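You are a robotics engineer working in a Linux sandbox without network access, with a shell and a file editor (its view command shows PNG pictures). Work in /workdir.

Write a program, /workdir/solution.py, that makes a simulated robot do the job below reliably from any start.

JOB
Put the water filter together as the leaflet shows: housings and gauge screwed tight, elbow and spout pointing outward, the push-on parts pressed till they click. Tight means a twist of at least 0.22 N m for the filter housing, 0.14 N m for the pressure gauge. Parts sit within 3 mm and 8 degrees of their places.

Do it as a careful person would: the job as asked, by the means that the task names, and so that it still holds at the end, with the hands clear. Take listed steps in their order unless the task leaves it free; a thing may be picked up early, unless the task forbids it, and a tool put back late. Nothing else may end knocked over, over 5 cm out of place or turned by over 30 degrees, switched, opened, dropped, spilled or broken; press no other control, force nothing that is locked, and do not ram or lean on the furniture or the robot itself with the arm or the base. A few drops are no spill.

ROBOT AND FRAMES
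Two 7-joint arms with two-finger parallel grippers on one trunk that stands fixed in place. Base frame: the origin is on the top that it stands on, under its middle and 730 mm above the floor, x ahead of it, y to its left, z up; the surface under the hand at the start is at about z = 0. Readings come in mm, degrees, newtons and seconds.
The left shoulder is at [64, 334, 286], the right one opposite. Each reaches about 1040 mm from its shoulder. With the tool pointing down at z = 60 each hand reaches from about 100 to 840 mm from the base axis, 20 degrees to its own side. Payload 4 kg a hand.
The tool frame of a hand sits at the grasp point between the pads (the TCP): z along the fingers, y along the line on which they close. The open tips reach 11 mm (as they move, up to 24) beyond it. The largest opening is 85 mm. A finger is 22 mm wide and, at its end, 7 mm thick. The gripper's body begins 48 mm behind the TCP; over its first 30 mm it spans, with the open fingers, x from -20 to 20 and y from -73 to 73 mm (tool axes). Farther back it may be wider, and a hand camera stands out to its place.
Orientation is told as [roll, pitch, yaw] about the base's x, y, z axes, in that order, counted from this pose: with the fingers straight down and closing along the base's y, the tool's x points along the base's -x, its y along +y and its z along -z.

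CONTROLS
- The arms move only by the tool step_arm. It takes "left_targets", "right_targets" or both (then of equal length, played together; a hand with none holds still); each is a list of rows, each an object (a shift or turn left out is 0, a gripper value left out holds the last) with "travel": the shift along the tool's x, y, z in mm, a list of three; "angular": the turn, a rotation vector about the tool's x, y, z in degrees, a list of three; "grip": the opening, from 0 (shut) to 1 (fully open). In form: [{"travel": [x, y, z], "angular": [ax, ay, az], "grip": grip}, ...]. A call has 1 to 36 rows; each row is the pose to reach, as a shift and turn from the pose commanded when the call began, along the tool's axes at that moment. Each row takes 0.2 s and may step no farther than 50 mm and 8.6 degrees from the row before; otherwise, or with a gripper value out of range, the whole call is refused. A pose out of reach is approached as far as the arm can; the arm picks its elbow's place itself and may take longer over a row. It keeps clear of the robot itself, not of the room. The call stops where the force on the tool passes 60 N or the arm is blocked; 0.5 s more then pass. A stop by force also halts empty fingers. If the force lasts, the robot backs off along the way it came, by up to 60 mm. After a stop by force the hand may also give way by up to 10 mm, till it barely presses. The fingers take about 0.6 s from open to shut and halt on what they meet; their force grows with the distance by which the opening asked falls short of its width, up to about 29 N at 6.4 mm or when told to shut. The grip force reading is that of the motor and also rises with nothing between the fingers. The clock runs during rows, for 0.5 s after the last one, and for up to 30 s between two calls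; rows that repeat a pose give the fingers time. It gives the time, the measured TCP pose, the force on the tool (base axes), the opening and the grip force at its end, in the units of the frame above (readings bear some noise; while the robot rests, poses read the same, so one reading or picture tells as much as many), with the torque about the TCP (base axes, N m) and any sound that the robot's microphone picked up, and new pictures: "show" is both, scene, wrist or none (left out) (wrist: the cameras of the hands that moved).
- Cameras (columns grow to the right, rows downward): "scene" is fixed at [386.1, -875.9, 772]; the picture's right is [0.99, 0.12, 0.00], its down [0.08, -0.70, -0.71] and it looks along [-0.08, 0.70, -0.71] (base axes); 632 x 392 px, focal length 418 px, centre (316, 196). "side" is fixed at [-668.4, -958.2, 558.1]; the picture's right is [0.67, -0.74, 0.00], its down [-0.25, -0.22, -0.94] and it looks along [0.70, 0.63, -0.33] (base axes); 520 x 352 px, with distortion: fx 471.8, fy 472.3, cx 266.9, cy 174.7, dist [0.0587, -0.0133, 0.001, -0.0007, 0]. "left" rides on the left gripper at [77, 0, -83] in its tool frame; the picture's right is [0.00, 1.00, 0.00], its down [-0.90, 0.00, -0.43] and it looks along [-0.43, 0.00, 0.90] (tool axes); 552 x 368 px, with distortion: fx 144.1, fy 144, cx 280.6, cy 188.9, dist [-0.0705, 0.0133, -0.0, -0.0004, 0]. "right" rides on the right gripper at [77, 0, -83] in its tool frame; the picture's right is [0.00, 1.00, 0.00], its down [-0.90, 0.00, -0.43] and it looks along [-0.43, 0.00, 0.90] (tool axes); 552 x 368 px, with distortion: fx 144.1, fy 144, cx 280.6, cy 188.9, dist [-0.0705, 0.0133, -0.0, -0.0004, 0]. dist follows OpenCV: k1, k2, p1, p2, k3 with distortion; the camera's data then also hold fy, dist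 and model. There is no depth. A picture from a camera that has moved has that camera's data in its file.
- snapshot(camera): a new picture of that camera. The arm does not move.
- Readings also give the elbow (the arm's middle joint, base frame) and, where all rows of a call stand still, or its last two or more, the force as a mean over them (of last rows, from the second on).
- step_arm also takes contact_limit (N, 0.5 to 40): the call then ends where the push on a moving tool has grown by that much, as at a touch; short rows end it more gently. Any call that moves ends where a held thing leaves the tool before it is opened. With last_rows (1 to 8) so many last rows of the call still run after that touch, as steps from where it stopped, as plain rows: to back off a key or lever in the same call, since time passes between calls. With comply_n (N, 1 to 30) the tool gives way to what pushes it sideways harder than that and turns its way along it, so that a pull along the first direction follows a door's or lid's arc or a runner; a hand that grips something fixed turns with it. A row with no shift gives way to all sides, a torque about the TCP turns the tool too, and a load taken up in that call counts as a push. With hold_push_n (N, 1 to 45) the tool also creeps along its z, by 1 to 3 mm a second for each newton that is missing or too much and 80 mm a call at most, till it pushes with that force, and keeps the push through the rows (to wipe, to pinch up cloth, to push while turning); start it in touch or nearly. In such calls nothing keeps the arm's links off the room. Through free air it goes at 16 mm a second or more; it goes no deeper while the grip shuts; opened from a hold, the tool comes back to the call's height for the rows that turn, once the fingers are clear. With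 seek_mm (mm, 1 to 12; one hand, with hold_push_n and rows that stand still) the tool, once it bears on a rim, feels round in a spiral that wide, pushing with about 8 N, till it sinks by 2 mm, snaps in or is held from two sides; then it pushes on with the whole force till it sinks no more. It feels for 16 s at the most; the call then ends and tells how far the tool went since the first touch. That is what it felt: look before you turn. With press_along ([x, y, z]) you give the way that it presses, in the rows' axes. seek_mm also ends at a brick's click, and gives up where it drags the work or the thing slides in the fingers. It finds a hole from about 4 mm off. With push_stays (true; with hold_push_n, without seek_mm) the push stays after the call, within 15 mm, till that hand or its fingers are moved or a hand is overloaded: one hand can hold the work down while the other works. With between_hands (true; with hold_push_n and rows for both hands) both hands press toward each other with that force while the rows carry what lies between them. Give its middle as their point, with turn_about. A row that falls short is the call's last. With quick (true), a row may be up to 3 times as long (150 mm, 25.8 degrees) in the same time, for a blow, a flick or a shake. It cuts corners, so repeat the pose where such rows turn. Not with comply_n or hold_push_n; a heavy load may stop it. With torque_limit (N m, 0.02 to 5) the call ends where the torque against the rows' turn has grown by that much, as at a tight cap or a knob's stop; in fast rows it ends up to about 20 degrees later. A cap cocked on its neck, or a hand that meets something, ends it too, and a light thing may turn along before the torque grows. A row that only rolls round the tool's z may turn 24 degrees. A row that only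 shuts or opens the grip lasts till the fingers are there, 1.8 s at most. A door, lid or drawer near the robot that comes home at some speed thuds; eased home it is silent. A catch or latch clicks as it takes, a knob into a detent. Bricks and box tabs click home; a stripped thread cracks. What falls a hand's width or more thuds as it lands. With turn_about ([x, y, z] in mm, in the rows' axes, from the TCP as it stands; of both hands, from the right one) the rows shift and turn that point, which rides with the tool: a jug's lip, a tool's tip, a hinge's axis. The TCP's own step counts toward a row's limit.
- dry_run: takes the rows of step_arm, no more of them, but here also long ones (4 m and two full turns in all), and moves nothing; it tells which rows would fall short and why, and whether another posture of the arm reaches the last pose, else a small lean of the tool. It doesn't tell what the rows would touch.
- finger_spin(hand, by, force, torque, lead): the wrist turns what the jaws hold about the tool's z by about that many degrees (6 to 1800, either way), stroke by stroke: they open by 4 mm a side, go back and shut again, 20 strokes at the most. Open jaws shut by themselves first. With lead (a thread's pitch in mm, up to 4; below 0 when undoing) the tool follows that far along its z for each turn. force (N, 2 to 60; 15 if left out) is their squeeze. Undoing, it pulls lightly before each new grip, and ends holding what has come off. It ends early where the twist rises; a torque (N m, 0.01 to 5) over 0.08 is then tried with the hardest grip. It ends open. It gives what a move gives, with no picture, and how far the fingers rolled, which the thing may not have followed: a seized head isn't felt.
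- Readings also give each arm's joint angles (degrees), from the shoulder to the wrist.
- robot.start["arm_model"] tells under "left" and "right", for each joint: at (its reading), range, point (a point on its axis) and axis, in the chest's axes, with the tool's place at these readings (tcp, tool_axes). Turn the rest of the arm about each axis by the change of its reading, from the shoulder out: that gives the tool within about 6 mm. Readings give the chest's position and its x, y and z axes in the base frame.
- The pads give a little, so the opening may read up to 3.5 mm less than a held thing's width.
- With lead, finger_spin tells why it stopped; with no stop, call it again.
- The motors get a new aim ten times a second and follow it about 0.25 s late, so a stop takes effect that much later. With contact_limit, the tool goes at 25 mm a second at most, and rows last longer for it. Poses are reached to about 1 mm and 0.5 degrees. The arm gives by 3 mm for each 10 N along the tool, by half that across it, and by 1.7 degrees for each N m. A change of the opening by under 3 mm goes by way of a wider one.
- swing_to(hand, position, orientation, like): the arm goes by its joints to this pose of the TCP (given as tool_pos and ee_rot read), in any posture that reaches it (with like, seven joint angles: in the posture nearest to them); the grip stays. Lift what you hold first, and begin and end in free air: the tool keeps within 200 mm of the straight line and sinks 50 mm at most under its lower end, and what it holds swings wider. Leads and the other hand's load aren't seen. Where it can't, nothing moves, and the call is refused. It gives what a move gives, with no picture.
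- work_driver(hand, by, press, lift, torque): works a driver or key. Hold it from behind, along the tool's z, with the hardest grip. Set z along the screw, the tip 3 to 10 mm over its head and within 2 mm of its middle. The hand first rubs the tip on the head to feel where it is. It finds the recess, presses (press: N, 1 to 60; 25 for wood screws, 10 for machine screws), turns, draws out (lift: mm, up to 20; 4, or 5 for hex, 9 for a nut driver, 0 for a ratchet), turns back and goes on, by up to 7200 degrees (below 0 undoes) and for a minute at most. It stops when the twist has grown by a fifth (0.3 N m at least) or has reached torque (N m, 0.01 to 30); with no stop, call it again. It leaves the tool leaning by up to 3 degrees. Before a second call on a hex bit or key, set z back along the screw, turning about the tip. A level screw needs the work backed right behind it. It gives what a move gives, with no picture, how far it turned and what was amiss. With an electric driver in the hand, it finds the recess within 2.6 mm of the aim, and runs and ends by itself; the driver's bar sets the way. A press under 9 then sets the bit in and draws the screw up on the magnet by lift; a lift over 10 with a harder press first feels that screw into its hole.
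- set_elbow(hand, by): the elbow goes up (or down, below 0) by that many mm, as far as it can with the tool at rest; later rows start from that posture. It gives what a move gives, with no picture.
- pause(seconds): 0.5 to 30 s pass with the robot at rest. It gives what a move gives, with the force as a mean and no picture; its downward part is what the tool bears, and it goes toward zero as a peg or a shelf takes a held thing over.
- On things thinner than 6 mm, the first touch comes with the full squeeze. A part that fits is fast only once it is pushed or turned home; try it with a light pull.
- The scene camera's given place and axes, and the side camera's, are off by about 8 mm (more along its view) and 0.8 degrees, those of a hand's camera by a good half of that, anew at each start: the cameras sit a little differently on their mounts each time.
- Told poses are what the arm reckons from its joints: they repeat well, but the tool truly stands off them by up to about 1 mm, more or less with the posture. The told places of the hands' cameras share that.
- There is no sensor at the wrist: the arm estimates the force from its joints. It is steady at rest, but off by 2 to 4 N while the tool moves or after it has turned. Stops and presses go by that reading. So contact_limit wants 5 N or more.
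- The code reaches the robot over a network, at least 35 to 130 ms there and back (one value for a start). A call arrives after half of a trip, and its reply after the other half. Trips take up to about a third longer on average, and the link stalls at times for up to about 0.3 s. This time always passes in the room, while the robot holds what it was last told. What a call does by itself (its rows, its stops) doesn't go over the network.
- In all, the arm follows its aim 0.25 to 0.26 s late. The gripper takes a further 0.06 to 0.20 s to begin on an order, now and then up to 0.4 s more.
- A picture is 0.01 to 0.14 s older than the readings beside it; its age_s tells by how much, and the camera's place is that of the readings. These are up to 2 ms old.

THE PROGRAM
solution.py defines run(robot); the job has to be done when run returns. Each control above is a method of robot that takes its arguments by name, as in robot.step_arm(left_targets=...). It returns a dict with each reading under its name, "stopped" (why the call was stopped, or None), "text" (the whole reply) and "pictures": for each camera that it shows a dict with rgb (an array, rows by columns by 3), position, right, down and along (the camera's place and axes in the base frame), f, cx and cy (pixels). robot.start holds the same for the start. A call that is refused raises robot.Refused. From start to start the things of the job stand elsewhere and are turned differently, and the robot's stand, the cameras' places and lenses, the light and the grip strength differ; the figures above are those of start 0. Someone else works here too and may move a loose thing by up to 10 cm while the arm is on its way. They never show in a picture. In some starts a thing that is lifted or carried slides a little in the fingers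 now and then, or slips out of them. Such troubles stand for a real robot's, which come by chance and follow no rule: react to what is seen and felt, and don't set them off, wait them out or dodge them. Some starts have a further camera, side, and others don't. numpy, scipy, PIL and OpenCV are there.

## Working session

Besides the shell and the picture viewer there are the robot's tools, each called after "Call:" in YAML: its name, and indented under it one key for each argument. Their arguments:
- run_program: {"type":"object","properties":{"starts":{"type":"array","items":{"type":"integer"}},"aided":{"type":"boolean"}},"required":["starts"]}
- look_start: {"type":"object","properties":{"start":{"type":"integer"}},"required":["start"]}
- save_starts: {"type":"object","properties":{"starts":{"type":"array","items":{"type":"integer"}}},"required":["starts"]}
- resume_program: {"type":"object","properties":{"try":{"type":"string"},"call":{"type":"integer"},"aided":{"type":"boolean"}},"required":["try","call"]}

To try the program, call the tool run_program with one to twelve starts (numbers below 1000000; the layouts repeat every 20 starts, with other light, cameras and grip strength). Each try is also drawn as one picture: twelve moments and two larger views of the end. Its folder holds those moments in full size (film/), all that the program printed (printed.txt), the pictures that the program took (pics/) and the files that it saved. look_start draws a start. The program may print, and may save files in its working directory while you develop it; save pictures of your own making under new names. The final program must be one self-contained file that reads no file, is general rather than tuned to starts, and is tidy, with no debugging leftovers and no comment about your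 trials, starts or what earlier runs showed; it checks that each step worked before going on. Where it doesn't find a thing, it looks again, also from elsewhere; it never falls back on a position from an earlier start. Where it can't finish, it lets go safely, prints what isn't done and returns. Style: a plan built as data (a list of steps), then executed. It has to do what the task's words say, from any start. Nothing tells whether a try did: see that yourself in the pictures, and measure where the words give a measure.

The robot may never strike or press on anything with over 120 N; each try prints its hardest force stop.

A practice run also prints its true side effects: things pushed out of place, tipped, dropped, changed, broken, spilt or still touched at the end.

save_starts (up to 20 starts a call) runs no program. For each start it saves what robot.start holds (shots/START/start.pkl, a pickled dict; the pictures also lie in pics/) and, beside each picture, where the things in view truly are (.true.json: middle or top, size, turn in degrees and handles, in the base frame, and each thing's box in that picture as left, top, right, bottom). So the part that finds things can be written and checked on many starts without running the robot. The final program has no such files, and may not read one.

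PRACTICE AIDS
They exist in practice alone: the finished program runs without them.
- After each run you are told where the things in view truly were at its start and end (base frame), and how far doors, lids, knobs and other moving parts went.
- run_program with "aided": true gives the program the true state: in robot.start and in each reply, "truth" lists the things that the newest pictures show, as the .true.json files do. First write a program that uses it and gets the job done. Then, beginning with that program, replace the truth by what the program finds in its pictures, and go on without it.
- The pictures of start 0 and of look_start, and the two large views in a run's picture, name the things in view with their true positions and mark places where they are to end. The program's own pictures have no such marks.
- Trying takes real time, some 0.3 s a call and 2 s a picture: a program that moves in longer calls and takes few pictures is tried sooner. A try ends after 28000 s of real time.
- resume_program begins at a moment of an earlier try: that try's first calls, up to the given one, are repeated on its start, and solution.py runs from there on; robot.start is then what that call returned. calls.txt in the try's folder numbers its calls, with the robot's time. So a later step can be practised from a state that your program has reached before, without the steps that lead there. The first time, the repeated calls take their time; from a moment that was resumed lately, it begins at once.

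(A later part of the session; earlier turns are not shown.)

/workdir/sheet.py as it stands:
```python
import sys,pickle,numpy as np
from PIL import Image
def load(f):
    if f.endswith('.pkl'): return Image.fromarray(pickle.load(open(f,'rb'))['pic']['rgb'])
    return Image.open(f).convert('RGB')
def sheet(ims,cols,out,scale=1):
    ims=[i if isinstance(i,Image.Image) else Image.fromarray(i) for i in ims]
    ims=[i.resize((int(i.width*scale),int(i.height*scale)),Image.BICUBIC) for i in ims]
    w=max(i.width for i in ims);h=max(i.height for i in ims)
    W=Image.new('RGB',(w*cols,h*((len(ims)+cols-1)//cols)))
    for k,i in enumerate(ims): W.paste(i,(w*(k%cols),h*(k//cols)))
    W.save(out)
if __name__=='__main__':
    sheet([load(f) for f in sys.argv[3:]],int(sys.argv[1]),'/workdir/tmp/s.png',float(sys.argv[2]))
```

Call:
run_program:
  starts: [89,86,87,92,95,97,98,99,84,94,81,83]

```text
start 89: the program ran to its end; ended at 2099 s after 1240 calls; force stops 0; side effects: none; picture: runs/035_start89/film.png
truly, at the start (base frame, mm): filter base middle [231.0, 170.0, 28.0], turned -96.0 degrees; sealing ring middle [212.0, 546.0, 19.0], turned 90.0 degrees; white cartridge middle [416.0, 417.0, 49.0], turned 112.0 degrees; centering cap middle [368.0, 151.0, 8.0], turned -21.0 degrees; sealing ring middle [212.0, 466.0, 19.0], turned 90.0 degrees; black cartridge middle [296.0, 477.0, 49.0], turned -111.0 degrees; centering cap middle [394.0, 348.0, 8.0], turned -44.0 degrees; sealing ring middle [212.0, 386.0, 19.0], turned 90.0 degrees; green cartridge middle [380.0, 232.0, 49.0], turned 114.0 degrees; centering cap middle [133.0, 441.0, 8.0], turned 19.0 degrees; inlet screen middle [459.0, 272.0, 12.0], turned -80.0 degrees; spout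 collar middle [390.0, -148.0, 4.0], turned -133.0 degrees; filter housing middle [74.0, -153.0, 62.0], turned -152.0 degrees; filter housing middle [326.0, -52.0, 62.0], turned 122.0 degrees; filter housing middle [281.0, -308.0, 62.0], turned 67.0 degrees; inlet elbow middle [437.0, -39.0, 20.0], turned 174.0 degrees
truly, at the end (base frame, mm): filter base middle [244.0, 157.0, 28.0], turned -99.0 degrees; white cartridge middle [287.0, 237.0, 90.0], turned 33.0 degrees; centering cap middle [287.0, 237.0, 139.0], turned -9.0 degrees; sealing ring middle [274.0, 153.0, 28.0], turned -10.0 degrees; black cartridge middle [274.0, 152.0, 90.0], turned 170.0 degrees; centering cap middle [274.0, 153.0, 139.0], turned -86.0 degrees; sealing ring middle [261.0, 69.0, 28.0], turned 44.0 degrees; green cartridge middle [261.0, 69.0, 90.0], turned 89.0 degrees; spout collar middle [181.0, 50.0, 30.0], turned -133.0 degrees; filter housing middle [274.0, 152.0, 92.0], turned -39.0 degrees; filter housing middle [287.0, 236.0, 92.0], turned -78.0 degrees; filter housing middle [261.0, 68.0, 92.0], turned -65.0 degrees; inlet elbow middle [217.0, 288.0, 46.0], turned -98.0 degrees; pressure gauge middle [208.0, 223.0, 43.0], turned 87.0 degrees; month marker middle [199.0, 164.0, 33.0], turned 164.0 degrees; flow knob middle [190.0, 107.0, 55.0], turned -4.0 degrees
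REF 384 swing_to it found no way there; nothing moved
REF 386 swing_to it found no way there; nothing moved
REF 388 swing_to it found no way there; nothing moved
REF 399 swing_to it found no way there; nothing moved
REF 739 swing_to it found no way there; nothing moved
real 2994

start 86: the program ran to its end; ended at 1534 s after 927 calls; force stops 0; side effects: none; picture: runs/035_start86/film.png
truly, at the start (base frame, mm): filter base middle [278.0, 245.0, 28.0], turned -90.0 degrees; sealing ring middle [217.0, 660.0, 19.0], turned 90.0 degrees; white cartridge middle [514.0, 363.0, 49.0], turned 36.0 degrees; centering cap middle [33.0, 693.0, 8.0], turned 99.0 degrees; sealing ring middle [217.0, 580.0, 19.0], turned 90.0 degrees; black cartridge middle [-19.0, 418.0, 49.0], turned -63.0 degrees; centering cap middle [57.0, 489.0, 8.0], turned -101.0 degrees; sealing ring middle [218.0, 500.0, 19.0], turned 90.0 degrees; green cartridge middle [434.0, 259.0, 49.0], turned -145.0 degrees; centering cap middle [297.0, 551.0, 8.0], turned 78.0 degrees; inlet screen middle [377.0, -18.0, 12.0], turned -124.0 degrees; spout collar middle [219.0, 27.0, 4.0], turned -84.0 degrees; filter housing middle [417.0, 347.0, 62.0], turned -62.0 degrees; filter housing middle [64.0, 193.0, 62.0], turned 1.0 degrees; filter housing middle [254.0, -38.0, 62.0], turned -89.0 degrees; inlet elbow middle [471.0, 141.0, 20.0], turned 98.0 degrees
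truly, at the end (base frame, mm): filter base middle [295.0, 199.0, 28.0], turned -94.0 degrees; sealing ring middle [325.0, 197.0, 28.0], turned 16.0 degrees; white cartridge middle [332.0, 281.0, 90.0], turned 12.0 degrees; centering cap middle [332.0, 281.0, 139.0], turned -6.0 degrees; sealing ring middle [331.0, 281.0, 28.0], turned 15.0 degrees; black cartridge middle [325.0, 197.0, 90.0], turned -158.0 degrees; centering cap middle [318.0, 112.0, 139.0], turned 120.0 degrees; sealing ring middle [318.0, 112.0, 28.0], turned 27.0 degrees; green cartridge middle [319.0, 112.0, 90.0], turned -150.0 degrees; centering cap middle [325.0, 197.0, 139.0], turned -66.0 degrees; inlet screen middle [258.0, 317.0, 38.0], turned -148.0 degrees; spout collar middle [241.0, 87.0, 30.0], turned -69.0 degrees; filter housing middle [325.0, 197.0, 92.0], turned -109.0 degrees; filter housing middle [319.0, 112.0, 92.0], turned 34.0 degrees; filter housing middle [331.0, 282.0, 92.0], turned 88.0 degrees; inlet elbow middle [259.0, 327.0, 46.0], turned -94.0 degrees
real 2320

start 87: the program ran to its end; ended at 1497 s after 733 calls; force stops 0; side effects: none; picture: runs/035_start87/film.png
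truly, at the start (base frame, mm): filter base middle [188.0, -82.0, 28.0], turned -85.0 degrees; sealing ring middle [163.0, 307.0, 19.0], turned 89.0 degrees; white cartridge middle [324.0, 14.0, 49.0], turned -34.0 degrees; centering cap middle [320.0, 416.0, 8.0], turned -166.0 degrees; sealing ring middle [162.0, 227.0, 19.0], turned 89.0 degrees; black cartridge middle [52.0, 204.0, 49.0], turned -121.0 degrees; centering cap middle [294.0, 251.0, 8.0], turned -78.0 degrees; sealing ring middle [161.0, 147.0, 19.0], turned 89.0 degrees; green cartridge middle [386.0, 138.0, 49.0], turned -53.0 degrees; centering cap middle [303.0, 324.0, 8.0], turned -52.0 degrees; inlet screen middle [414.0, -299.0, 12.0], turned -105.0 degrees; spout collar middle [-25.0, -242.0, 4.0], turned 34.0 degrees; filter housing middle [447.0, -48.0, 62.0], turned 140.0 degrees; filter housing middle [467.0, -261.0, 62.0], turned 88.0 degrees; filter housing middle [410.0, -494.0, 62.0], turned 46.0 degrees; inlet elbow middle [26.0, -115.0, 20.0], turned -129.0 degrees
truly, at the end (base frame, mm): filter base middle [203.0, -82.0, 28.0], turned -85.0 degrees; sealing ring middle [240.0, -164.0, 28.0], turned 156.0 degrees; white cartridge middle [225.0, 6.0, 90.0], turned -19.0 degrees; centering cap middle [225.0, 6.0, 139.0], turned 109.0 degrees; sealing ring middle [232.0, -79.0, 28.0], turned -174.0 degrees; black cartridge middle [233.0, -79.0, 90.0], turned 54.0 degrees; centering cap middle [233.0, -79.0, 139.0], turned -64.0 degrees; sealing ring middle [224.0, 6.0, 28.0], turned 95.0 degrees; green cartridge middle [240.0, -164.0, 90.0], turned -88.0 degrees; centering cap middle [240.0, -164.0, 139.0], turned -78.0 degrees; inlet screen middle [414.0, -299.0, 12.0],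 turned -105.0 degrees; spout collar middle [166.0, -201.0, 30.0], turned 69.0 degrees; filter housing middle [232.0, -79.0, 92.0], turned 125.0 degrees; filter housing middle [225.0, 6.0, 92.0], turned -139.0 degrees; filter housing middle [240.0, -164.0, 92.0], turned -153.0 degrees; inlet elbow middle [26.0, -115.0, 20.0], turned -129.0 degrees
Stopped: no valve was found. Not done: valve, inlet screen, pressure gauge, month marker, valve knob, inlet elbow, spout
real 2025

start 92: the program ran to its end; ended at 1456 s after 959 calls; force stops 0; side effects: none; picture: runs/035_start92/film.png
truly, at the start (base frame, mm): filter base middle [246.0, 484.0, 28.0], turned -89.0 degrees; sealing ring middle [229.0, 849.0, 19.0], turned 97.0 degrees; white cartridge middle [393.0, 522.0, 49.0], turned 11.0 degrees; centering cap middle [71.0, 559.0, 8.0], turned 119.0 degrees; sealing ring middle [239.0, 769.0, 19.0], turned 97.0 degrees; black cartridge middle [422.0, 838.0, 49.0], turned -92.0 degrees; centering cap middle [345.0, 757.0, 8.0], turned 35.0 degrees; sealing ring middle [249.0, 690.0, 19.0], turned 97.0 degrees; green cartridge middle [66.0, 849.0, 49.0], turned -61.0 degrees; centering cap middle [523.0, 518.0, 8.0], turned 157.0 degrees; inlet screen middle [102.0, 492.0, 12.0], turned -107.0 degrees; spout collar middle [350.0, 281.0, 4.0], turned -93.0 degrees; filter housing middle [340.0, 150.0, 62.0], turned -27.0 degrees; filter housing middle [498.0, 126.0, 62.0], turned 122.0 degrees; filter housing middle [348.0, 60.0, 62.0], turned -75.0 degrees; inlet elbow middle [414.0, 439.0, 20.0], turned 164.0 degrees
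truly, at the end (base frame, mm): filter base middle [362.0, 481.0, 28.0], turned -93.0 degrees; sealing ring middle [388.0, 394.0, 28.0], turned -15.0 degrees; white cartridge middle [396.0, 564.0, 90.0], turned 18.0 degrees; centering cap middle [388.0, 395.0, 139.0], turned 39.0 degrees; sealing ring middle [391.0, 479.0, 28.0], turned 104.0 degrees; black cartridge middle [391.0, 479.0, 90.0], turned -105.0 degrees; centering cap middle [391.0, 479.0, 139.0], turned -28.0 degrees; sealing ring middle [397.0, 564.0, 28.0], turned 95.0 degrees; green cartridge middle [389.0, 394.0, 90.0], turned -114.0 degrees; centering cap middle [396.0, 564.0, 139.0], turned 174.0 degrees; inlet screen middle [321.0, 599.0, 38.0], turned -81.0 degrees; spout collar middle [311.0, 367.0, 30.0], turned 34.0 degrees; filter housing middle [396.0, 564.0, 92.0], turned 138.0 degrees; filter housing middle [388.0, 394.0, 92.0], turned -86.0 degrees; filter housing middle [392.0, 479.0, 92.0], turned 91.0 degrees; inlet elbow middle [322.0, 608.0, 46.0], turned -92.0 degrees
real 2262

start 95: the program ran to its end; ended at 2006 s after 1478 calls; force stops 0; side effects: none; picture: runs/035_start95/film.png
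truly, at the start (base frame, mm): filter base middle [213.0, 571.0, 28.0], turned -83.0 degrees; sealing ring middle [212.0, 946.0, 19.0], turned 90.0 degrees; white cartridge middle [444.0, 985.0, 49.0], turned 112.0 degrees; centering cap middle [308.0, 1022.0, 8.0], turned 4.0 degrees; sealing ring middle [212.0, 866.0, 19.0], turned 90.0 degrees; black cartridge middle [398.0, 790.0, 49.0], turned -128.0 degrees; centering cap middle [319.0, 783.0, 8.0], turned -54.0 degrees; sealing ring middle [212.0, 786.0, 19.0], turned 90.0 degrees; green cartridge middle [348.0, 697.0, 49.0], turned -178.0 degrees; centering cap middle [325.0, 897.0, 8.0], turned 142.0 degrees; inlet screen middle [441.0, 177.0, 12.0], turned 53.0 degrees; spout collar middle [398.0, 341.0, 4.0], turned 95.0 degrees; filter housing middle [363.0, 493.0, 62.0], turned -88.0 degrees; filter housing middle [498.0, 451.0, 62.0], turned 118.0 degrees; filter housing middle [288.0, 370.0, 62.0], turned -162.0 degrees; inlet elbow middle [207.0, 286.0, 20.0], turned 63.0 degrees
truly, at the end (base frame, mm): filter base middle [302.0, 572.0, 28.0], turned -88.0 degrees; sealing ring middle [335.0, 488.0, 28.0], turned 40.0 degrees; white cartridge middle [328.0, 658.0, 90.0], turned 108.0 degrees; centering cap middle [334.0, 489.0, 139.0], turned -32.0 degrees; sealing ring middle [331.0, 573.0, 28.0], turned 101.0 degrees; black cartridge middle [331.0, 574.0, 90.0], turned -125.0 degrees; centering cap middle [328.0, 658.0, 139.0], turned -62.0 degrees; sealing ring middle [327.0, 658.0, 28.0], turned 92.0 degrees; green cartridge middle [335.0, 489.0, 90.0], turned 170.0 degrees; centering cap middle [331.0, 574.0, 139.0], turned 114.0 degrees; spout collar middle [260.0, 454.0, 30.0], turned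 66.0 degrees; filter housing middle [332.0, 573.0, 92.0], turned 10.0 degrees; filter housing middle [335.0, 488.0, 92.0], turned -121.0 degrees; filter housing middle [328.0, 658.0, 92.0], turned -23.0 degrees; inlet elbow middle [251.0, 695.0, 46.0], turned -87.0 degrees; pressure gauge middle [253.0, 630.0, 43.0], turned -66.0 degrees
real 2996

start 97: the program ran to its end; ended at 1595 s after 1007 calls; force stops 0; side effects: none; picture: runs/035_start97/film.png
truly, at the start (base frame, mm): filter base middle [238.0, 265.0, 28.0], turned -87.0 degrees; sealing ring middle [217.0, 643.0, 19.0], turned 90.0 degrees; white cartridge middle [305.0, 574.0, 49.0], turned -161.0 degrees; centering cap middle [64.0, 439.0, 8.0], turned -72.0 degrees; sealing ring middle [216.0, 563.0, 19.0], turned 90.0 degrees; black cartridge middle [425.0, 420.0, 49.0], turned -69.0 degrees; centering cap middle [131.0, 546.0, 8.0], turned 162.0 degrees; sealing ring middle [215.0, 483.0, 19.0], turned 90.0 degrees; green cartridge middle [459.0, 300.0, 49.0], turned -108.0 degrees; centering cap middle [396.0, 642.0, 8.0], turned 123.0 degrees; inlet screen middle [362.0, -130.0, 12.0], turned -38.0 degrees; spout collar middle [188.0, -182.0, 4.0], turned -88.0 degrees; filter housing middle [137.0, -69.0, 62.0], turned 149.0 degrees; filter housing middle [516.0, 186.0, 62.0], turned 102.0 degrees; filter housing middle [324.0, 22.0, 62.0], turned 108.0 degrees; inlet elbow middle [408.0, 218.0, 20.0], turned -105.0 degrees
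truly, at the end (base frame, mm): filter base middle [282.0, 194.0, 28.0], turned -94.0 degrees; sealing ring middle [312.0, 192.0, 28.0], turned -125.0 degrees; white cartridge middle [318.0, 277.0, 90.0], turned 145.0 degrees; centering cap middle [305.0, 107.0, 139.0], turned 155.0 degrees; sealing ring middle [318.0, 277.0, 28.0], turned 4.0 degrees; black cartridge middle [312.0, 193.0, 90.0], turned -123.0 degrees; centering cap middle [318.0, 277.0, 139.0], turned 87.0 degrees; sealing ring middle [306.0, 107.0, 28.0], turned 27.0 degrees; green cartridge middle [305.0, 107.0, 90.0], turned -152.0 degrees; centering cap middle [312.0, 192.0, 139.0], turned 59.0 degrees; inlet screen middle [244.0, 314.0, 38.0], turned -83.0 degrees; spout collar middle [227.0, 82.0, 30.0], turned 170.0 degrees; filter housing middle [312.0, 192.0, 92.0], turned -159.0 degrees; filter housing middle [306.0, 108.0, 92.0], turned 64.0 degrees; filter housing middle [318.0, 277.0, 92.0], turned -116.0 degrees; inlet elbow middle [245.0, 323.0, 46.0], turned -94.0 degrees
real 2360

start 98: the program ran to its end; ended at 1444 s after 887 calls; force stops 0; side effects: none; picture: runs/035_start98/film.png
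truly, at the start (base frame, mm): filter base middle [243.0, 367.0, 28.0], turned -88.0 degrees; sealing ring middle [104.0, 713.0, 19.0], turned 89.0 degrees; white cartridge middle [411.0, 425.0, 49.0], turned 104.0 degrees; centering cap middle [321.0, 659.0, 8.0], turned 142.0 degrees; sealing ring middle [103.0, 633.0, 19.0], turned 89.0 degrees; black cartridge middle [339.0, 758.0, 49.0], turned -65.0 degrees; centering cap middle [393.0, 627.0, 8.0], turned -82.0 degrees; sealing ring middle [101.0, 553.0, 19.0], turned 89.0 degrees; green cartridge middle [274.0, 567.0, 49.0], turned -170.0 degrees; centering cap middle [276.0, 929.0, 8.0], turned -110.0 degrees; inlet screen middle [154.0, -1.0, 12.0], turned 26.0 degrees; spout collar middle [55.0, 166.0, 4.0], turned 14.0 degrees; filter housing middle [393.0, 279.0, 62.0], turned -56.0 degrees; filter housing middle [564.0, 210.0, 62.0], turned 56.0 degrees; filter housing middle [237.0, 26.0, 62.0], turned -141.0 degrees; inlet elbow middle [420.0, 362.0, 20.0], turned 96.0 degrees
truly, at the end (base frame, mm): filter base middle [390.0, 323.0, 28.0], turned -96.0 degrees; sealing ring middle [429.0, 404.0, 28.0], turned 12.0 degrees; white cartridge middle [429.0, 404.0, 90.0], turned 117.0 degrees; centering cap middle [430.0, 404.0, 139.0], turned 125.0 degrees; sealing ring middle [421.0, 319.0, 28.0], turned -6.0 degrees; black cartridge middle [420.0, 320.0, 90.0], turned -91.0 degrees; centering cap middle [420.0, 320.0, 139.0], turned -170.0 degrees; sealing ring middle [410.0, 235.0, 28.0], turned 24.0 degrees; green cartridge middle [411.0, 235.0, 90.0], turned 93.0 degrees; centering cap middle [411.0, 236.0, 139.0], turned -86.0 degrees; inlet screen middle [357.0, 443.0, 38.0], turned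 92.0 degrees; spout collar middle [332.0, 213.0, 30.0], turned -13.0 degrees; filter housing middle [420.0, 320.0, 92.0], turned 83.0 degrees; filter housing middle [411.0, 235.0, 92.0], turned -32.0 degrees; filter housing middle [429.0, 404.0, 92.0], turned 59.0 degrees; inlet elbow middle [358.0, 452.0, 46.0], turned -95.0 degrees
real 2268

start 99: the program ran to its end; ended at 982 s after 698 calls; force stops 0; side effects: none; picture: runs/035_start99/film.png
truly, at the start (base frame, mm): filter base middle [255.0, 180.0, 28.0], turned -90.0 degrees; sealing ring middle [233.0, 540.0, 19.0], turned 87.0 degrees; white cartridge middle [318.0, 452.0, 49.0], turned -82.0 degrees; centering cap middle [44.0, 453.0, 8.0], turned -76.0 degrees; sealing ring middle [229.0, 460.0, 19.0], turned 87.0 degrees; black cartridge middle [270.0, 724.0, 49.0], turned -151.0 degrees; centering cap middle [387.0, 148.0, 8.0], turned -146.0 degrees; sealing ring middle [225.0, 380.0, 19.0], turned 87.0 degrees; green cartridge middle [25.0, 244.0, 49.0], turned 93.0 degrees; centering cap middle [433.0, 224.0, 8.0], turned -111.0 degrees; inlet screen middle [353.0, -101.0, 12.0], turned 104.0 degrees; spout collar middle [320.0, -17.0, 4.0], turned -130.0 degrees; filter housing middle [421.0, -21.0, 62.0], turned 82.0 degrees; filter housing middle [220.0, -179.0, 62.0], turned 62.0 degrees; filter housing middle [457.0, -273.0, 62.0], turned -113.0 degrees; inlet elbow middle [478.0, 153.0, 20.0], turned -28.0 degrees
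truly, at the end (base frame, mm): filter base middle [253.0, 164.0, 28.0], turned -93.0 degrees; sealing ring middle [287.0, 247.0, 28.0], turned 13.0 degrees; white cartridge middle [287.0, 247.0, 90.0], turned -135.0 degrees; centering cap middle [44.0, 453.0, 8.0], turned -76.0 degrees; sealing ring middle [282.0, 162.0, 28.0], turned 4.0 degrees; black cartridge middle [498.0, 45.0, 49.0], turned 96.0 degrees; centering cap middle [454.0, 165.0, 8.0], turned 93.0 degrees; sealing ring middle [279.0, 78.0, 28.0], turned 33.0 degrees; green cartridge middle [25.0, 244.0, 49.0], turned 93.0 degrees; centering cap middle [433.0, 224.0, 8.0], turned -111.0 degrees; spout collar middle [320.0, -17.0, 4.0], turned -130.0 degrees; filter housing middle [421.0, -21.0, 62.0], turned 82.0 degrees; filter housing middle [220.0, -179.0, 62.0], turned 62.0 degrees; filter housing middle [457.0, -273.0, 62.0], turned -113.0 degrees; inlet elbow middle [481.0, 151.0, 20.0], turned -24.0 degrees; pressure gauge middle [186.0, -61.0, 14.0], turned -91.0 degrees
  swing 408 : the held thing left the tool; the
REF 438 swing_to it found no way there; nothing moved
Stopped: the black cartridge is not in the fingers. Not done: black cartridge, green cartridge, centering cap, centering cap, centering cap, filter housing, filter housing, filter housing, spout collar, valve, inlet screen, pressure gauge, month marker, valve knob, inlet elbow, spout
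real 1506

start 84: the program ran to its end; ended at 1249 s after 627 calls; force stops 0; side effects: wf housing2 on the floor; picture: runs/035_start84/film.png
truly, at the start (base frame, mm): filter base middle [532.0, -127.0, 28.0], turned 179.0 degrees; sealing ring middle [776.0, -474.0, 19.0], turned -43.0 degrees; white cartridge middle [538.0, -573.0, 49.0], turned -45.0 degrees; centering cap middle [381.0, -329.0, 8.0], turned -138.0 degrees; sealing ring middle [718.0, -419.0, 19.0], turned -43.0 degrees; black cartridge middle [484.0, -529.0, 49.0], turned 12.0 degrees; centering cap middle [599.0, -490.0, 8.0], turned -6.0 degrees; sealing ring middle [660.0, -364.0, 19.0], turned -43.0 degrees; green cartridge middle [468.0, -446.0, 49.0], turned 103.0 degrees; centering cap middle [809.0, -242.0, 8.0], turned 127.0 degrees; inlet screen middle [365.0, -267.0, 12.0], turned 153.0 degrees; spout collar middle [110.0, -7.0, 4.0], turned -106.0 degrees; filter housing middle [109.0, -209.0, 62.0], turned -96.0 degrees; filter housing middle [231.0, -332.0, 62.0], turned -80.0 degrees; filter housing middle [376.0, 46.0, 62.0], turned 110.0 degrees; inlet elbow middle [315.0, 126.0, 20.0], turned -40.0 degrees
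truly, at the end (base frame, mm): filter base middle [532.0, -128.0, 28.0], turned 178.0 degrees; sealing ring middle [446.0, -156.0, 28.0], turned -15.0 degrees; white cartridge middle [617.0, -160.0, 90.0], turned -7.0 degrees; centering cap middle [532.0, -158.0, 139.0], turned -104.0 degrees; sealing ring middle [531.0, -158.0, 28.0], turned -15.0 degrees; black cartridge middle [532.0, -158.0, 90.0], turned 57.0 degrees; centering cap middle [617.0, -160.0, 139.0], turned 32.0 degrees; sealing ring middle [616.0, -160.0, 28.0], turned 14.0 degrees; green cartridge middle [447.0, -155.0, 90.0], turned 152.0 degrees; centering cap middle [446.0, -155.0, 139.0], turned 146.0 degrees; inlet screen middle [365.0, -267.0, 12.0], turned 153.0 degrees; spout collar middle [110.0, -7.0, 4.0], turned -106.0 degrees; filter housing middle [531.0, -158.0, 92.0], turned -122.0 degrees; filter housing middle [616.0, -160.0, 92.0], turned 80.0 degrees; filter housing middle [1038.0, -57.0, -702.0], turned 106.0 degrees; inlet elbow middle [231.0, 143.0, 20.0], turned -36.0 degrees
  swing 404 : the held thing left the tool; the
Stopped: no filter housing was found. Not done: filter housing, spout collar, valve, inlet screen, pressure gauge, month marker, valve knob, inlet elbow, spout
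real 1813

start 94: the program ran to its end; ended at 1422 s after 920 calls; force stops 0; side effects: none; picture: runs/035_start94/film.png
truly, at the start (base frame, mm): filter base middle [240.0, -464.0, 28.0], turned 91.0 degrees; sealing ring middle [193.0, -866.0, 19.0], turned -90.0 degrees; white cartridge middle [388.0, -555.0, 49.0], turned 104.0 degrees; centering cap middle [67.0, -685.0, 8.0], turned 124.0 degrees; sealing ring middle [193.0, -786.0, 19.0], turned -90.0 degrees; black cartridge middle [454.0, -806.0, 49.0], turned 91.0 degrees; centering cap middle [405.0, -708.0, 8.0], turned 100.0 degrees; sealing ring middle [193.0, -706.0, 19.0], turned -90.0 degrees; green cartridge middle [112.0, -756.0, 49.0], turned 171.0 degrees; centering cap middle [287.0, -962.0, 8.0], turned -122.0 degrees; inlet screen middle [253.0, -277.0, 12.0], turned -165.0 degrees; spout collar middle [154.0, -6.0, 4.0], turned -157.0 degrees; filter housing middle [416.0, -347.0, 62.0], turned -75.0 degrees; filter housing middle [112.0, -240.0, 62.0], turned -7.0 degrees; filter housing middle [205.0, -154.0, 62.0], turned 121.0 degrees; inlet elbow middle [100.0, -444.0, 20.0], turned -129.0 degrees
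truly, at the end (base frame, mm): filter base middle [239.0, -464.0, 28.0], turned 91.0 degrees; sealing ring middle [210.0, -549.0, 28.0], turned -88.0 degrees; white cartridge middle [211.0, -549.0, 90.0], turned 74.0 degrees; centering cap middle [208.0, -379.0, 139.0], turned 144.0 degrees; sealing ring middle [208.0, -379.0, 28.0], turned 100.0 degrees; black cartridge middle [209.0, -464.0, 90.0], turned 102.0 degrees; centering cap middle [209.0, -464.0, 139.0], turned 110.0 degrees; sealing ring middle [210.0, -464.0, 28.0], turned -109.0 degrees; green cartridge middle [208.0, -379.0, 90.0], turned -143.0 degrees; centering cap middle [210.0, -548.0, 139.0], turned -114.0 degrees; inlet screen middle [288.0, -579.0, 38.0], turned 115.0 degrees; spout collar middle [283.0, -347.0, 30.0], turned -157.0 degrees; filter housing middle [209.0, -464.0, 92.0], turned -115.0 degrees; filter housing middle [208.0, -379.0, 92.0], turned -7.0 degrees; filter housing middle [210.0, -549.0, 92.0], turned 161.0 degrees; inlet elbow middle [287.0, -588.0, 46.0], turned 91.0 degrees
real 2136

start 81: the program ran to its end; ended at 1350 s after 892 calls; force stops 0; side effects: none; picture: runs/035_start81/film.png
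truly, at the start (base frame, mm): filter base middle [242.0, 65.0, 28.0], turned 86.0 degrees; sealing ring middle [212.0, 446.0, 19.0], turned 90.0 degrees; white cartridge middle [400.0, 404.0, 49.0], turned -11.0 degrees; centering cap middle [507.0, 169.0, 8.0], turned 5.0 degrees; sealing ring middle [212.0, 366.0, 19.0], turned 90.0 degrees; black cartridge middle [364.0, 489.0, 49.0], turned 155.0 degrees; centering cap middle [73.0, 444.0, 8.0], turned 49.0 degrees; sealing ring middle [212.0, 286.0, 19.0], turned 90.0 degrees; green cartridge middle [362.0, 276.0, 49.0], turned -179.0 degrees; centering cap middle [298.0, 363.0, 8.0], turned -40.0 degrees; inlet screen middle [173.0, -208.0, 12.0], turned -169.0 degrees; spout collar middle [64.0, -104.0, 4.0], turned 176.0 degrees; filter housing middle [473.0, 69.0, 62.0], turned 17.0 degrees; filter housing middle [426.0, -392.0, 62.0], turned -103.0 degrees; filter housing middle [313.0, -209.0, 62.0], turned 78.0 degrees; inlet elbow middle [388.0, -153.0, 20.0], turned -110.0 degrees
truly, at the end (base frame, mm): filter base middle [242.0, 66.0, 28.0], turned 85.0 degrees; sealing ring middle [219.0, 152.0, 28.0], turned 126.0 degrees; white cartridge middle [206.0, -17.0, 90.0], turned -126.0 degrees; centering cap middle [206.0, -16.0, 139.0], turned 0.0 degrees; sealing ring middle [212.0, 67.0, 28.0], turned 7.0 degrees; black cartridge middle [212.0, 68.0, 90.0], turned 80.0 degrees; sealing ring middle [205.0, -17.0, 28.0], turned -13.0 degrees; green cartridge middle [219.0, 152.0, 90.0], turned 146.0 degrees; centering cap middle [212.0, 69.0, 139.0], turned -115.0 degrees; inlet screen middle [278.0, -54.0, 38.0], turned 86.0 degrees; spout collar middle [296.0, 178.0, 30.0], turned 111.0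 degrees; filter housing middle [205.0, -17.0, 92.0], turned 110.0 degrees; filter housing middle [212.0, 68.0, 92.0], turned 31.0 degrees; filter housing middle [219.0, 153.0, 92.0], turned 178.0 degrees; inlet elbow middle [278.0, -63.0, 46.0], turned 86.0 degrees; pressure gauge middle [283.0, 2.0, 43.0], turned -146.0 degrees
real 2023

start 83: the program ran to its end; ended at 1792 s after 1122 calls; force stops 0; side effects: none; picture: runs/035_start83/film.png
truly, at the start (base frame, mm): filter base middle [335.0, -209.0, 28.0], turned -7.0 degrees; sealing ring middle [148.0, 104.0, 19.0], turned 92.0 degrees; white cartridge middle [258.0, 61.0, 49.0], turned -17.0 degrees; centering cap middle [329.0, 104.0, 8.0], turned -115.0 degrees; sealing ring middle [151.0, 24.0, 19.0], turned 92.0 degrees; black cartridge middle [366.0, -8.0, 49.0], turned 26.0 degrees; centering cap middle [363.0, -78.0, 8.0], turned -167.0 degrees; sealing ring middle [155.0, -56.0, 19.0], turned 92.0 degrees; green cartridge middle [237.0, -57.0, 49.0], turned 165.0 degrees; centering cap middle [335.0, 182.0, 8.0], turned -60.0 degrees; inlet screen middle [133.0, -235.0, 12.0], turned 38.0 degrees; spout collar middle [164.0, -371.0, 4.0], turned 12.0 degrees; filter housing middle [403.0, -362.0, 62.0], turned 17.0 degrees; filter housing middle [74.0, -440.0, 62.0], turned -26.0 degrees; filter housing middle [315.0, -408.0, 62.0], turned -121.0 degrees; inlet elbow middle [180.0, -479.0, 20.0], turned 87.0 degrees
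truly, at the end (base frame, mm): filter base middle [335.0, -208.0, 28.0], turned -7.0 degrees; sealing ring middle [423.0, -188.0, 28.0], turned 117.0 degrees; white cartridge middle [255.0, -168.0, 90.0], turned -34.0 degrees; centering cap middle [255.0, -168.0, 139.0], turned -142.0 degrees; sealing ring middle [339.0, -178.0, 28.0], turned 76.0 degrees; black cartridge middle [339.0, -178.0, 90.0], turned 29.0 degrees; centering cap middle [424.0, -188.0, 139.0], turned 163.0 degrees; sealing ring middle [254.0, -168.0, 28.0], turned 95.0 degrees; green cartridge middle [423.0, -188.0, 90.0], turned 127.0 degrees; centering cap middle [340.0, -178.0, 139.0], turned -89.0 degrees; inlet screen middle [215.0, -240.0, 38.0], turned -109.0 degrees; spout collar middle [446.0, -267.0, 30.0], turned -5.0 degrees; filter housing middle [339.0, -178.0, 92.0], turned 66.0 degrees; filter housing middle [423.0, -188.0, 92.0], turned 54.0 degrees; filter housing middle [254.0, -168.0, 92.0], turned 59.0 degrees; inlet elbow middle [205.0, -239.0, 46.0], turned -7.0 degrees
real 2541
```

```bash
cd /workdir && for s in 89 86 87 92 95 97 98 99 84 94 81 83; do echo "== $s"; grep -E "TROUBLE|LOST|SEARCH|ROLL|ASIDE" runs/035_start$s/trace.txt | cut -c1-140 | head -24; done; cat tn.sh
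```

```text
== 89
[347|577] TROUBLE the filter housing is not in the fingers
[353|589] SEARCH filter housing 2 [('housing', 145, -278, 28, 90)]
[364|618] TROUBLE the filter housing is not in the fingers
[375|646] SEARCH filter housing 3 [('housing', -17, -182, 28, 90)]
[388|698] TROUBLE the left hand did not get where it was sent
[420|791]  LOST [('inlet screen', array([459.6, 271.4,   0. ,   0. ])), ('filter housing', array([420., 180.,   0.,  70.]))] sup 0.23 like 0
[431|820] SEARCH inlet screen 3 [('screen', 496, 310, 12, 0)]
[443|856] SEARCH filter housing 4 [('housing', 416, 240, 28, 90)]
[475|954] TROUBLE the filter housing is not in the fingers
[490|974] SEARCH filter housing 4 [('housing', 329, -276, 62, 0)]
[704|1347] ROLL ('valve', 74, 3, 16, 0) False ('valve', 74, 3, 16, 0)
[704|1347] TROUBLE the valve is out of reach
[720|1380] SEARCH valve 5 [('valve', 68, -2, 8, 90)]
[729|1411]  LOST [('valve', array([  80.5,    6.6,    8. , -148.1]))] sup 0.45 like 0.00
[743|1443] SEARCH valve 4 [('valve', 66, -35, 16, 0)]
[743|1443] ROLL ('valve', 68, -2, 8, 90) True ('valve', 67, -2, 8, 90)
[1046|1843]  LOST [('month marker', array([ 250.3, -226. ,    0. ,    0. ]))] sup 0.19 like 0.58
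[1058|1876] SEARCH month marker 4 [('marker', 261, -219, 7, 0)]
== 86
[49|175] ASIDE ('collar', 219, 26, 4, 0) True
[66|203] ASIDE ('valve', 366, 61, 16, 0) True
== 87
[598|1028] TROUBLE the valve is not in the fingers
[669|1274] SEARCH valve 17 []
[729|1492] SEARCH valve 16 []
[729|1492] TROUBLE no valve was found
== 92
[40|142] ASIDE ('cartridge', 393, 521, 49, 0) True
[56|168] ASIDE ('elbow', 406, 440, 20, 0) True
[891|1322]  LOST [('inlet elbow', array([420. , 700.3,   0. ,  61.3]))] sup 0.04 like 0.00
[905|1368] SEARCH inlet elbow 5 [('elbow', 439, 781, 20, 0)]
== 95
[52|185] ASIDE ('housing', 364, 493, 62, 0) True
[69|216] ASIDE ('cartridge', 348, 697, 49, 0) True
[77|226] TROUBLE the left hand did not get where it was sent
[96|290] ASIDE ('valve', 407, 432, 16, 0) True
[318|533] TROUBLE the white cartridge does not go on
[459|671] TROUBLE the white cartridge does not go on
[622|832] TROUBLE the black cartridge does not go on
[984|1362] TROUBLE the left hand did not get where it was sent
[1323|1804] TROUBLE the month marker does not go on
== 97
[48|192] ASIDE ('housing', 324, 21, 62, 0) True
[67|238] ASIDE ('knob', 181, 77, 9, 0) True
== 98
[41|141] ASIDE ('housing', 393, 279, 62, 0) True
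[59|175] ASIDE ('cartridge', 411, 425, 49, 0) True
[76|205] ASIDE ('elbow', 419, 370, 20, 0) True
== 99
[155|283] TROUBLE the black cartridge is not in the fingers
[159|283] SEARCH black cartridge 1 [('cartridge', 321, 728, 18, 90)]
[386|555] TROUBLE the black cartridge does not go on
[409|589] TROUBLE the black cartridge is not in the fingers
[424|614] SEARCH black cartridge 4 [('cartridge', 385, 178, 18, 90)]
[656|907] TROUBLE the black cartridge does not go on
[670|927]  LOST [('centering cap', array([386.7, 147.7,   0. ,   0. ]))] sup 0.20 like 1.00
[681|949] SEARCH centering cap 4 [('cap', 455, 165, 8, 0)]
[692|974] TROUBLE the black cartridge is not in the fingers
== 84
[263|378] TROUBLE the black cartridge does not go on
[405|552] TROUBLE the filter housing is not in the fingers
[455|753] SEARCH filter housing 15 []
[622|1243] SEARCH filter housing 15 []
[622|1243] TROUBLE no filter housing was found
== 94
[507|846] TROUBLE the right hand did not get where it was sent
[518|858] TROUBLE the right hand did not get where it was sent
[851|1318] TROUBLE the right hand did not get where it was sent
== 81
== 83
[942|1599] TROUBLE the spout could not be picked up
[1084|1747] TROUBLE the spout does not go on
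#!/bin/bash
# tn.sh RUN a b
awk -F'[][|]' "\$2>=$2 && \$2<=$3" runs/$1/trace.txt | grep -vE "${4:-guess|look |follow True|base True|stroke}" | sed -E "s/\|[0-9]+\]//; s/ +/ /g; s/\[ /[/g" | cut -c2-125
```

```bash
cd /workdir && ls runs/035_start89 runs/035_start89/film | grep -v state_ ; cat dv.py; python3 -c "
from PIL import Image
import glob
for f in sorted(glob.glob('runs/035_start89/film/*'))+['runs/035_start89/film.png']: print(f,Image.open(f).size)"
```

```text
runs/035_start89:
calls.txt
film
film.png
log.pkl
pics
printed.txt
solution.py
trace.txt

runs/035_start89/film:
00_0s.png
01_115s.png
02_232s.png
03_318s.png
04_532s.png
05_736s.png
06_1004s.png
07_1317s.png
08_1548s.png
09_1808s.png
10_2014s.png
11_2099s.png
import pickle,json,glob,time,sys
from core import *
from sheet import sheet
np.set_printoptions(suppress=True,linewidth=200,precision=2)
def start(s): return pickle.load(open(f'/workdir/shots/{s}/start.pkl','rb'))
def toolpose(d,h):
    T=shift(*d[h+'_tool_pos']);T[:3,:3]=Rotation.from_euler('xyz',d[h+'_ee_rot'],degrees=True).as_matrix();return T@FINGERS_DOWN
def start_views(d):
    V={}
    for n,p in d['pictures'].items():
        if n in('left','right'): T=toolpose(d,n);V[n]=View(p,Camera(p,T),T,d[n+'_gripper_width'])
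        else: V[n]=View(p,Camera(p))
    return V
def truth(s):
    seen={}
    for f in glob.glob(f'/workdir/shots/{s}/pics/*.true.json'):
        for t in json.load(open(f))['things']: seen[(t['name'],tuple(t['centre']))]=t
    return list(seen.values())
def draw(v,sh,T,k=3,crop=None,im=None,col=(255,0,255)):
    if im is None: im=cv2.resize(v.rgb,None,fx=k,fy=k,interpolation=cv2.INTER_CUBIC)
    C=inverse(v.pose)@T;P,_=outline(sh,inverse(C)[:3,3]);uv0=v.pixels(carry(C,P));uv=(uv0+.5)*k-.5
    for p in np.clip(uv[v.shows(uv0)],-99,9999): cv2.circle(im,(int(round(p[0])),int(round(p[1]))),1 if k>1 else 0,col,-1)
    if crop:
        c=(uv.min(0)+uv.max(0))/2;im=cv2.getRectSubPix(im,(crop,crop),(float(round(c[0])),float(round(c[1]))))
    return im
def log(run):
    f=open(sorted(glob.glob(f'/workdir/runs/{run}/log.pkl'))[-1],'rb');L=[]
    while True:
        try: e=pickle.load(f)
        except Exception: return L
        for p in (e[2].get('pictures') or {}).values(): p['rgb']=cv2.imdecode(p['rgb'],-1)
        L.append(e)
def log_views(L,cams=None):
    st=L[0][2];V=start_views(st);cams=cams or {n:v.camera for n,v in V.items()};out=[];last=st
    for i,(name,kw,r,t) in enumerate(L):
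        if 'clock' in r: last=r
        for n,p in (r.get('pictures') or {}).items():
            v=View(p,cams[n],toolpose(last,n),last[n+'_gripper_width']) if n in('left','right') else View(p,cams[n]);v.name=n;v.i=i;v.truth=r.get('truth');out.append(v)
    return out
def data():
    D=pickle.load(open('/workdir/tmp/data.pkl','rb'))
    for d in D.values():
        for v in d['views']: v.image=None;v.memory={}
    return D
def wake(d):
    for v in d['views']: v.image=v.rgb.astype(np.float32)@OPPONENT.T
import core as _core, re
class _Up(pickle.Unpickler):
    def persistent_load(s,p): return None if p[0]=='robot' else KINDS[p[1]] if p[0]=='kind' else PLAN[p[1]] if p[0]=='step' else getattr(_core,p[1])
def state(run,n=None):
    fs=sorted(glob.glob(f'/workdir/runs/{run}/state_*.pkl'),key=lambda f:int(f.split('_')[-1][:-4]))
    if n is not None: fs=[f for f in fs if int(f.split('_')[-1][:-4])<=n][-1:]
    b=Bench.__new__(Bench);b.__dict__.update(_Up(open(fs[0],'rb')).load());[h.__dict__.setdefault('in_vain',[]) for h in b.hands];b.__dict__.setdefault('felt',[]);return b
def view_at(L,i,b):
    j=i
    while 'clock' not in L[j][2] or 'left_tool_pos' not in L[j][2]: j-=1
    last=L[j][2];n=L[i][1]['camera'];h=[h for h in b.hands if h.side==n][0]
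    v=View(L[i][2]['pictures'][n],h.camera,toolpose(last,n),last[n+'_gripper_width']);v.name=n;v.i=i;return v
def trace(run):
    return [(int(m[1]),m[2]) for m in (re.match(r'\[(\d+)\|\d+\] +(.*)',l) for l in open(f'/workdir/runs/{run}/trace.txt')) if m]
def rect(v,centre,size=60,px=400,up=(0,0,1)):
    """undistorted view aimed at centre; returns image, projector"""
    e=v.pose[:3,3];z=unit(centre-e);x=unit(np.cross(v.pose[:3,1],z));y=np.cross(z,x);d=np.linalg.norm(centre-e)
    g=(np.arange(px)-px/2)*size/px
    P=centre+g[None,:,None]*x+g[:,None,None]*y
    im=sample(v.rgb,v.project(P),cv2.INTER_CUBIC)
    def pr(Q):
        r=Q-e;return np.c_[r@x,r@y]/(r@z)[:,None]*d*px/size+px/2
    return im,pr
def over(v,shapes,T,centre,size=70,px=400,col=(255,0,255),gamma=1,both=False):
    im,pr=rect(v,centre,size,px)
    if gamma!=1: im=(255*(im/255.)**gamma).astype(np.uint8)
    im0=im.copy()
    P,_=outline(shapes,carry(inverse(T),v.pose[:3,3]))
    for p in pr(carry(T,P)): cv2.circle(im,(int(round(p[0])),int(round(p[1]))),1,col,-1)
    return (im0,im) if both else im
class Replay:
    class Refused(Exception): pass
    class End(Exception): pass
    def __init__(s,L,end=9999): s.L=L;s.start=L[0][2];s.n=0;s.end=end
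    def __getattr__(s,name):
        def f(**kw):
            s.n+=1
            if s.n>s.end or s.L[s.n][0]!=name: raise s.End()
            return s.L[s.n][2]
        return f
def mapim(b,k=3):
    t=b.table;m=t.margin();im=np.dstack([255-t.heights*1.2]*3).astype(np.uint8);im[m>0,2]//=2;im[m>140,0]//=2
    im=cv2.resize(im,None,fx=k,fy=k,interpolation=0)
    P=lambda p:tuple(((np.array(p[:2])-t.grid[0,0,:2])/10*k+k/2).astype(int)[::-1].tolist())
    for p in b.loose: cv2.circle(im,P(p.pose[:3,3]),4,(255,0,0),-1)
    cv2.polylines(im,[np.array([P(p) for p in carry(b.base,[(-140,-75,0),(140,-75,0),(140,75,0),(-140,75,0)])])],True,(0,0,255))
    return np.ascontiguousarray(im[::-1,::-1])
def views_of(run,a,z,b=None):
    L=log(run);b=b or state(run,max(z,min(int(f.split('_')[-1][:-4]) for f in glob.glob(f'runs/{run}/state_*.pkl'))))
    return b,[view_at(L,i,b) for i in range(a,z+1) if L[i][0]=='snapshot' and L[i][1]['camera'] in('left','right')]
def txt(im,s): cv2.putText(im,str(s),(3,15),0,.5,(255,0,0),1);return im
def save(rows):
    R=[np.hstack(r) for r in rows if len(r)];w=max(r.shape[1] for r in R);cv2.imwrite('tmp/a.png',np.vstack([np.pad(r,((0,0),(0,w-r.shape[1]),(0,0))) for r in R])[...,::-1])
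runs/035_start89/film/00_0s.png (640, 400)
runs/035_start89/film/01_115s.png (640, 400)
runs/035_start89/film/02_232s.png (640, 400)
runs/035_start89/film/03_318s.png (640, 400)
runs/035_start89/film/04_532s.png (640, 400)
runs/035_start89/film/05_736s.png (640, 400)
runs/035_start89/film/06_1004s.png (640, 400)
runs/035_start89/film/07_1317s.png (640, 400)
runs/035_start89/film/08_1548s.png (640, 400)
runs/035_start89/film/09_1808s.png (640, 400)
runs/035_start89/film/10_2014s.png (640, 400)
runs/035_start89/film/11_2099s.png (640, 400)
runs/035_start89/film.png (1280, 1000)
```

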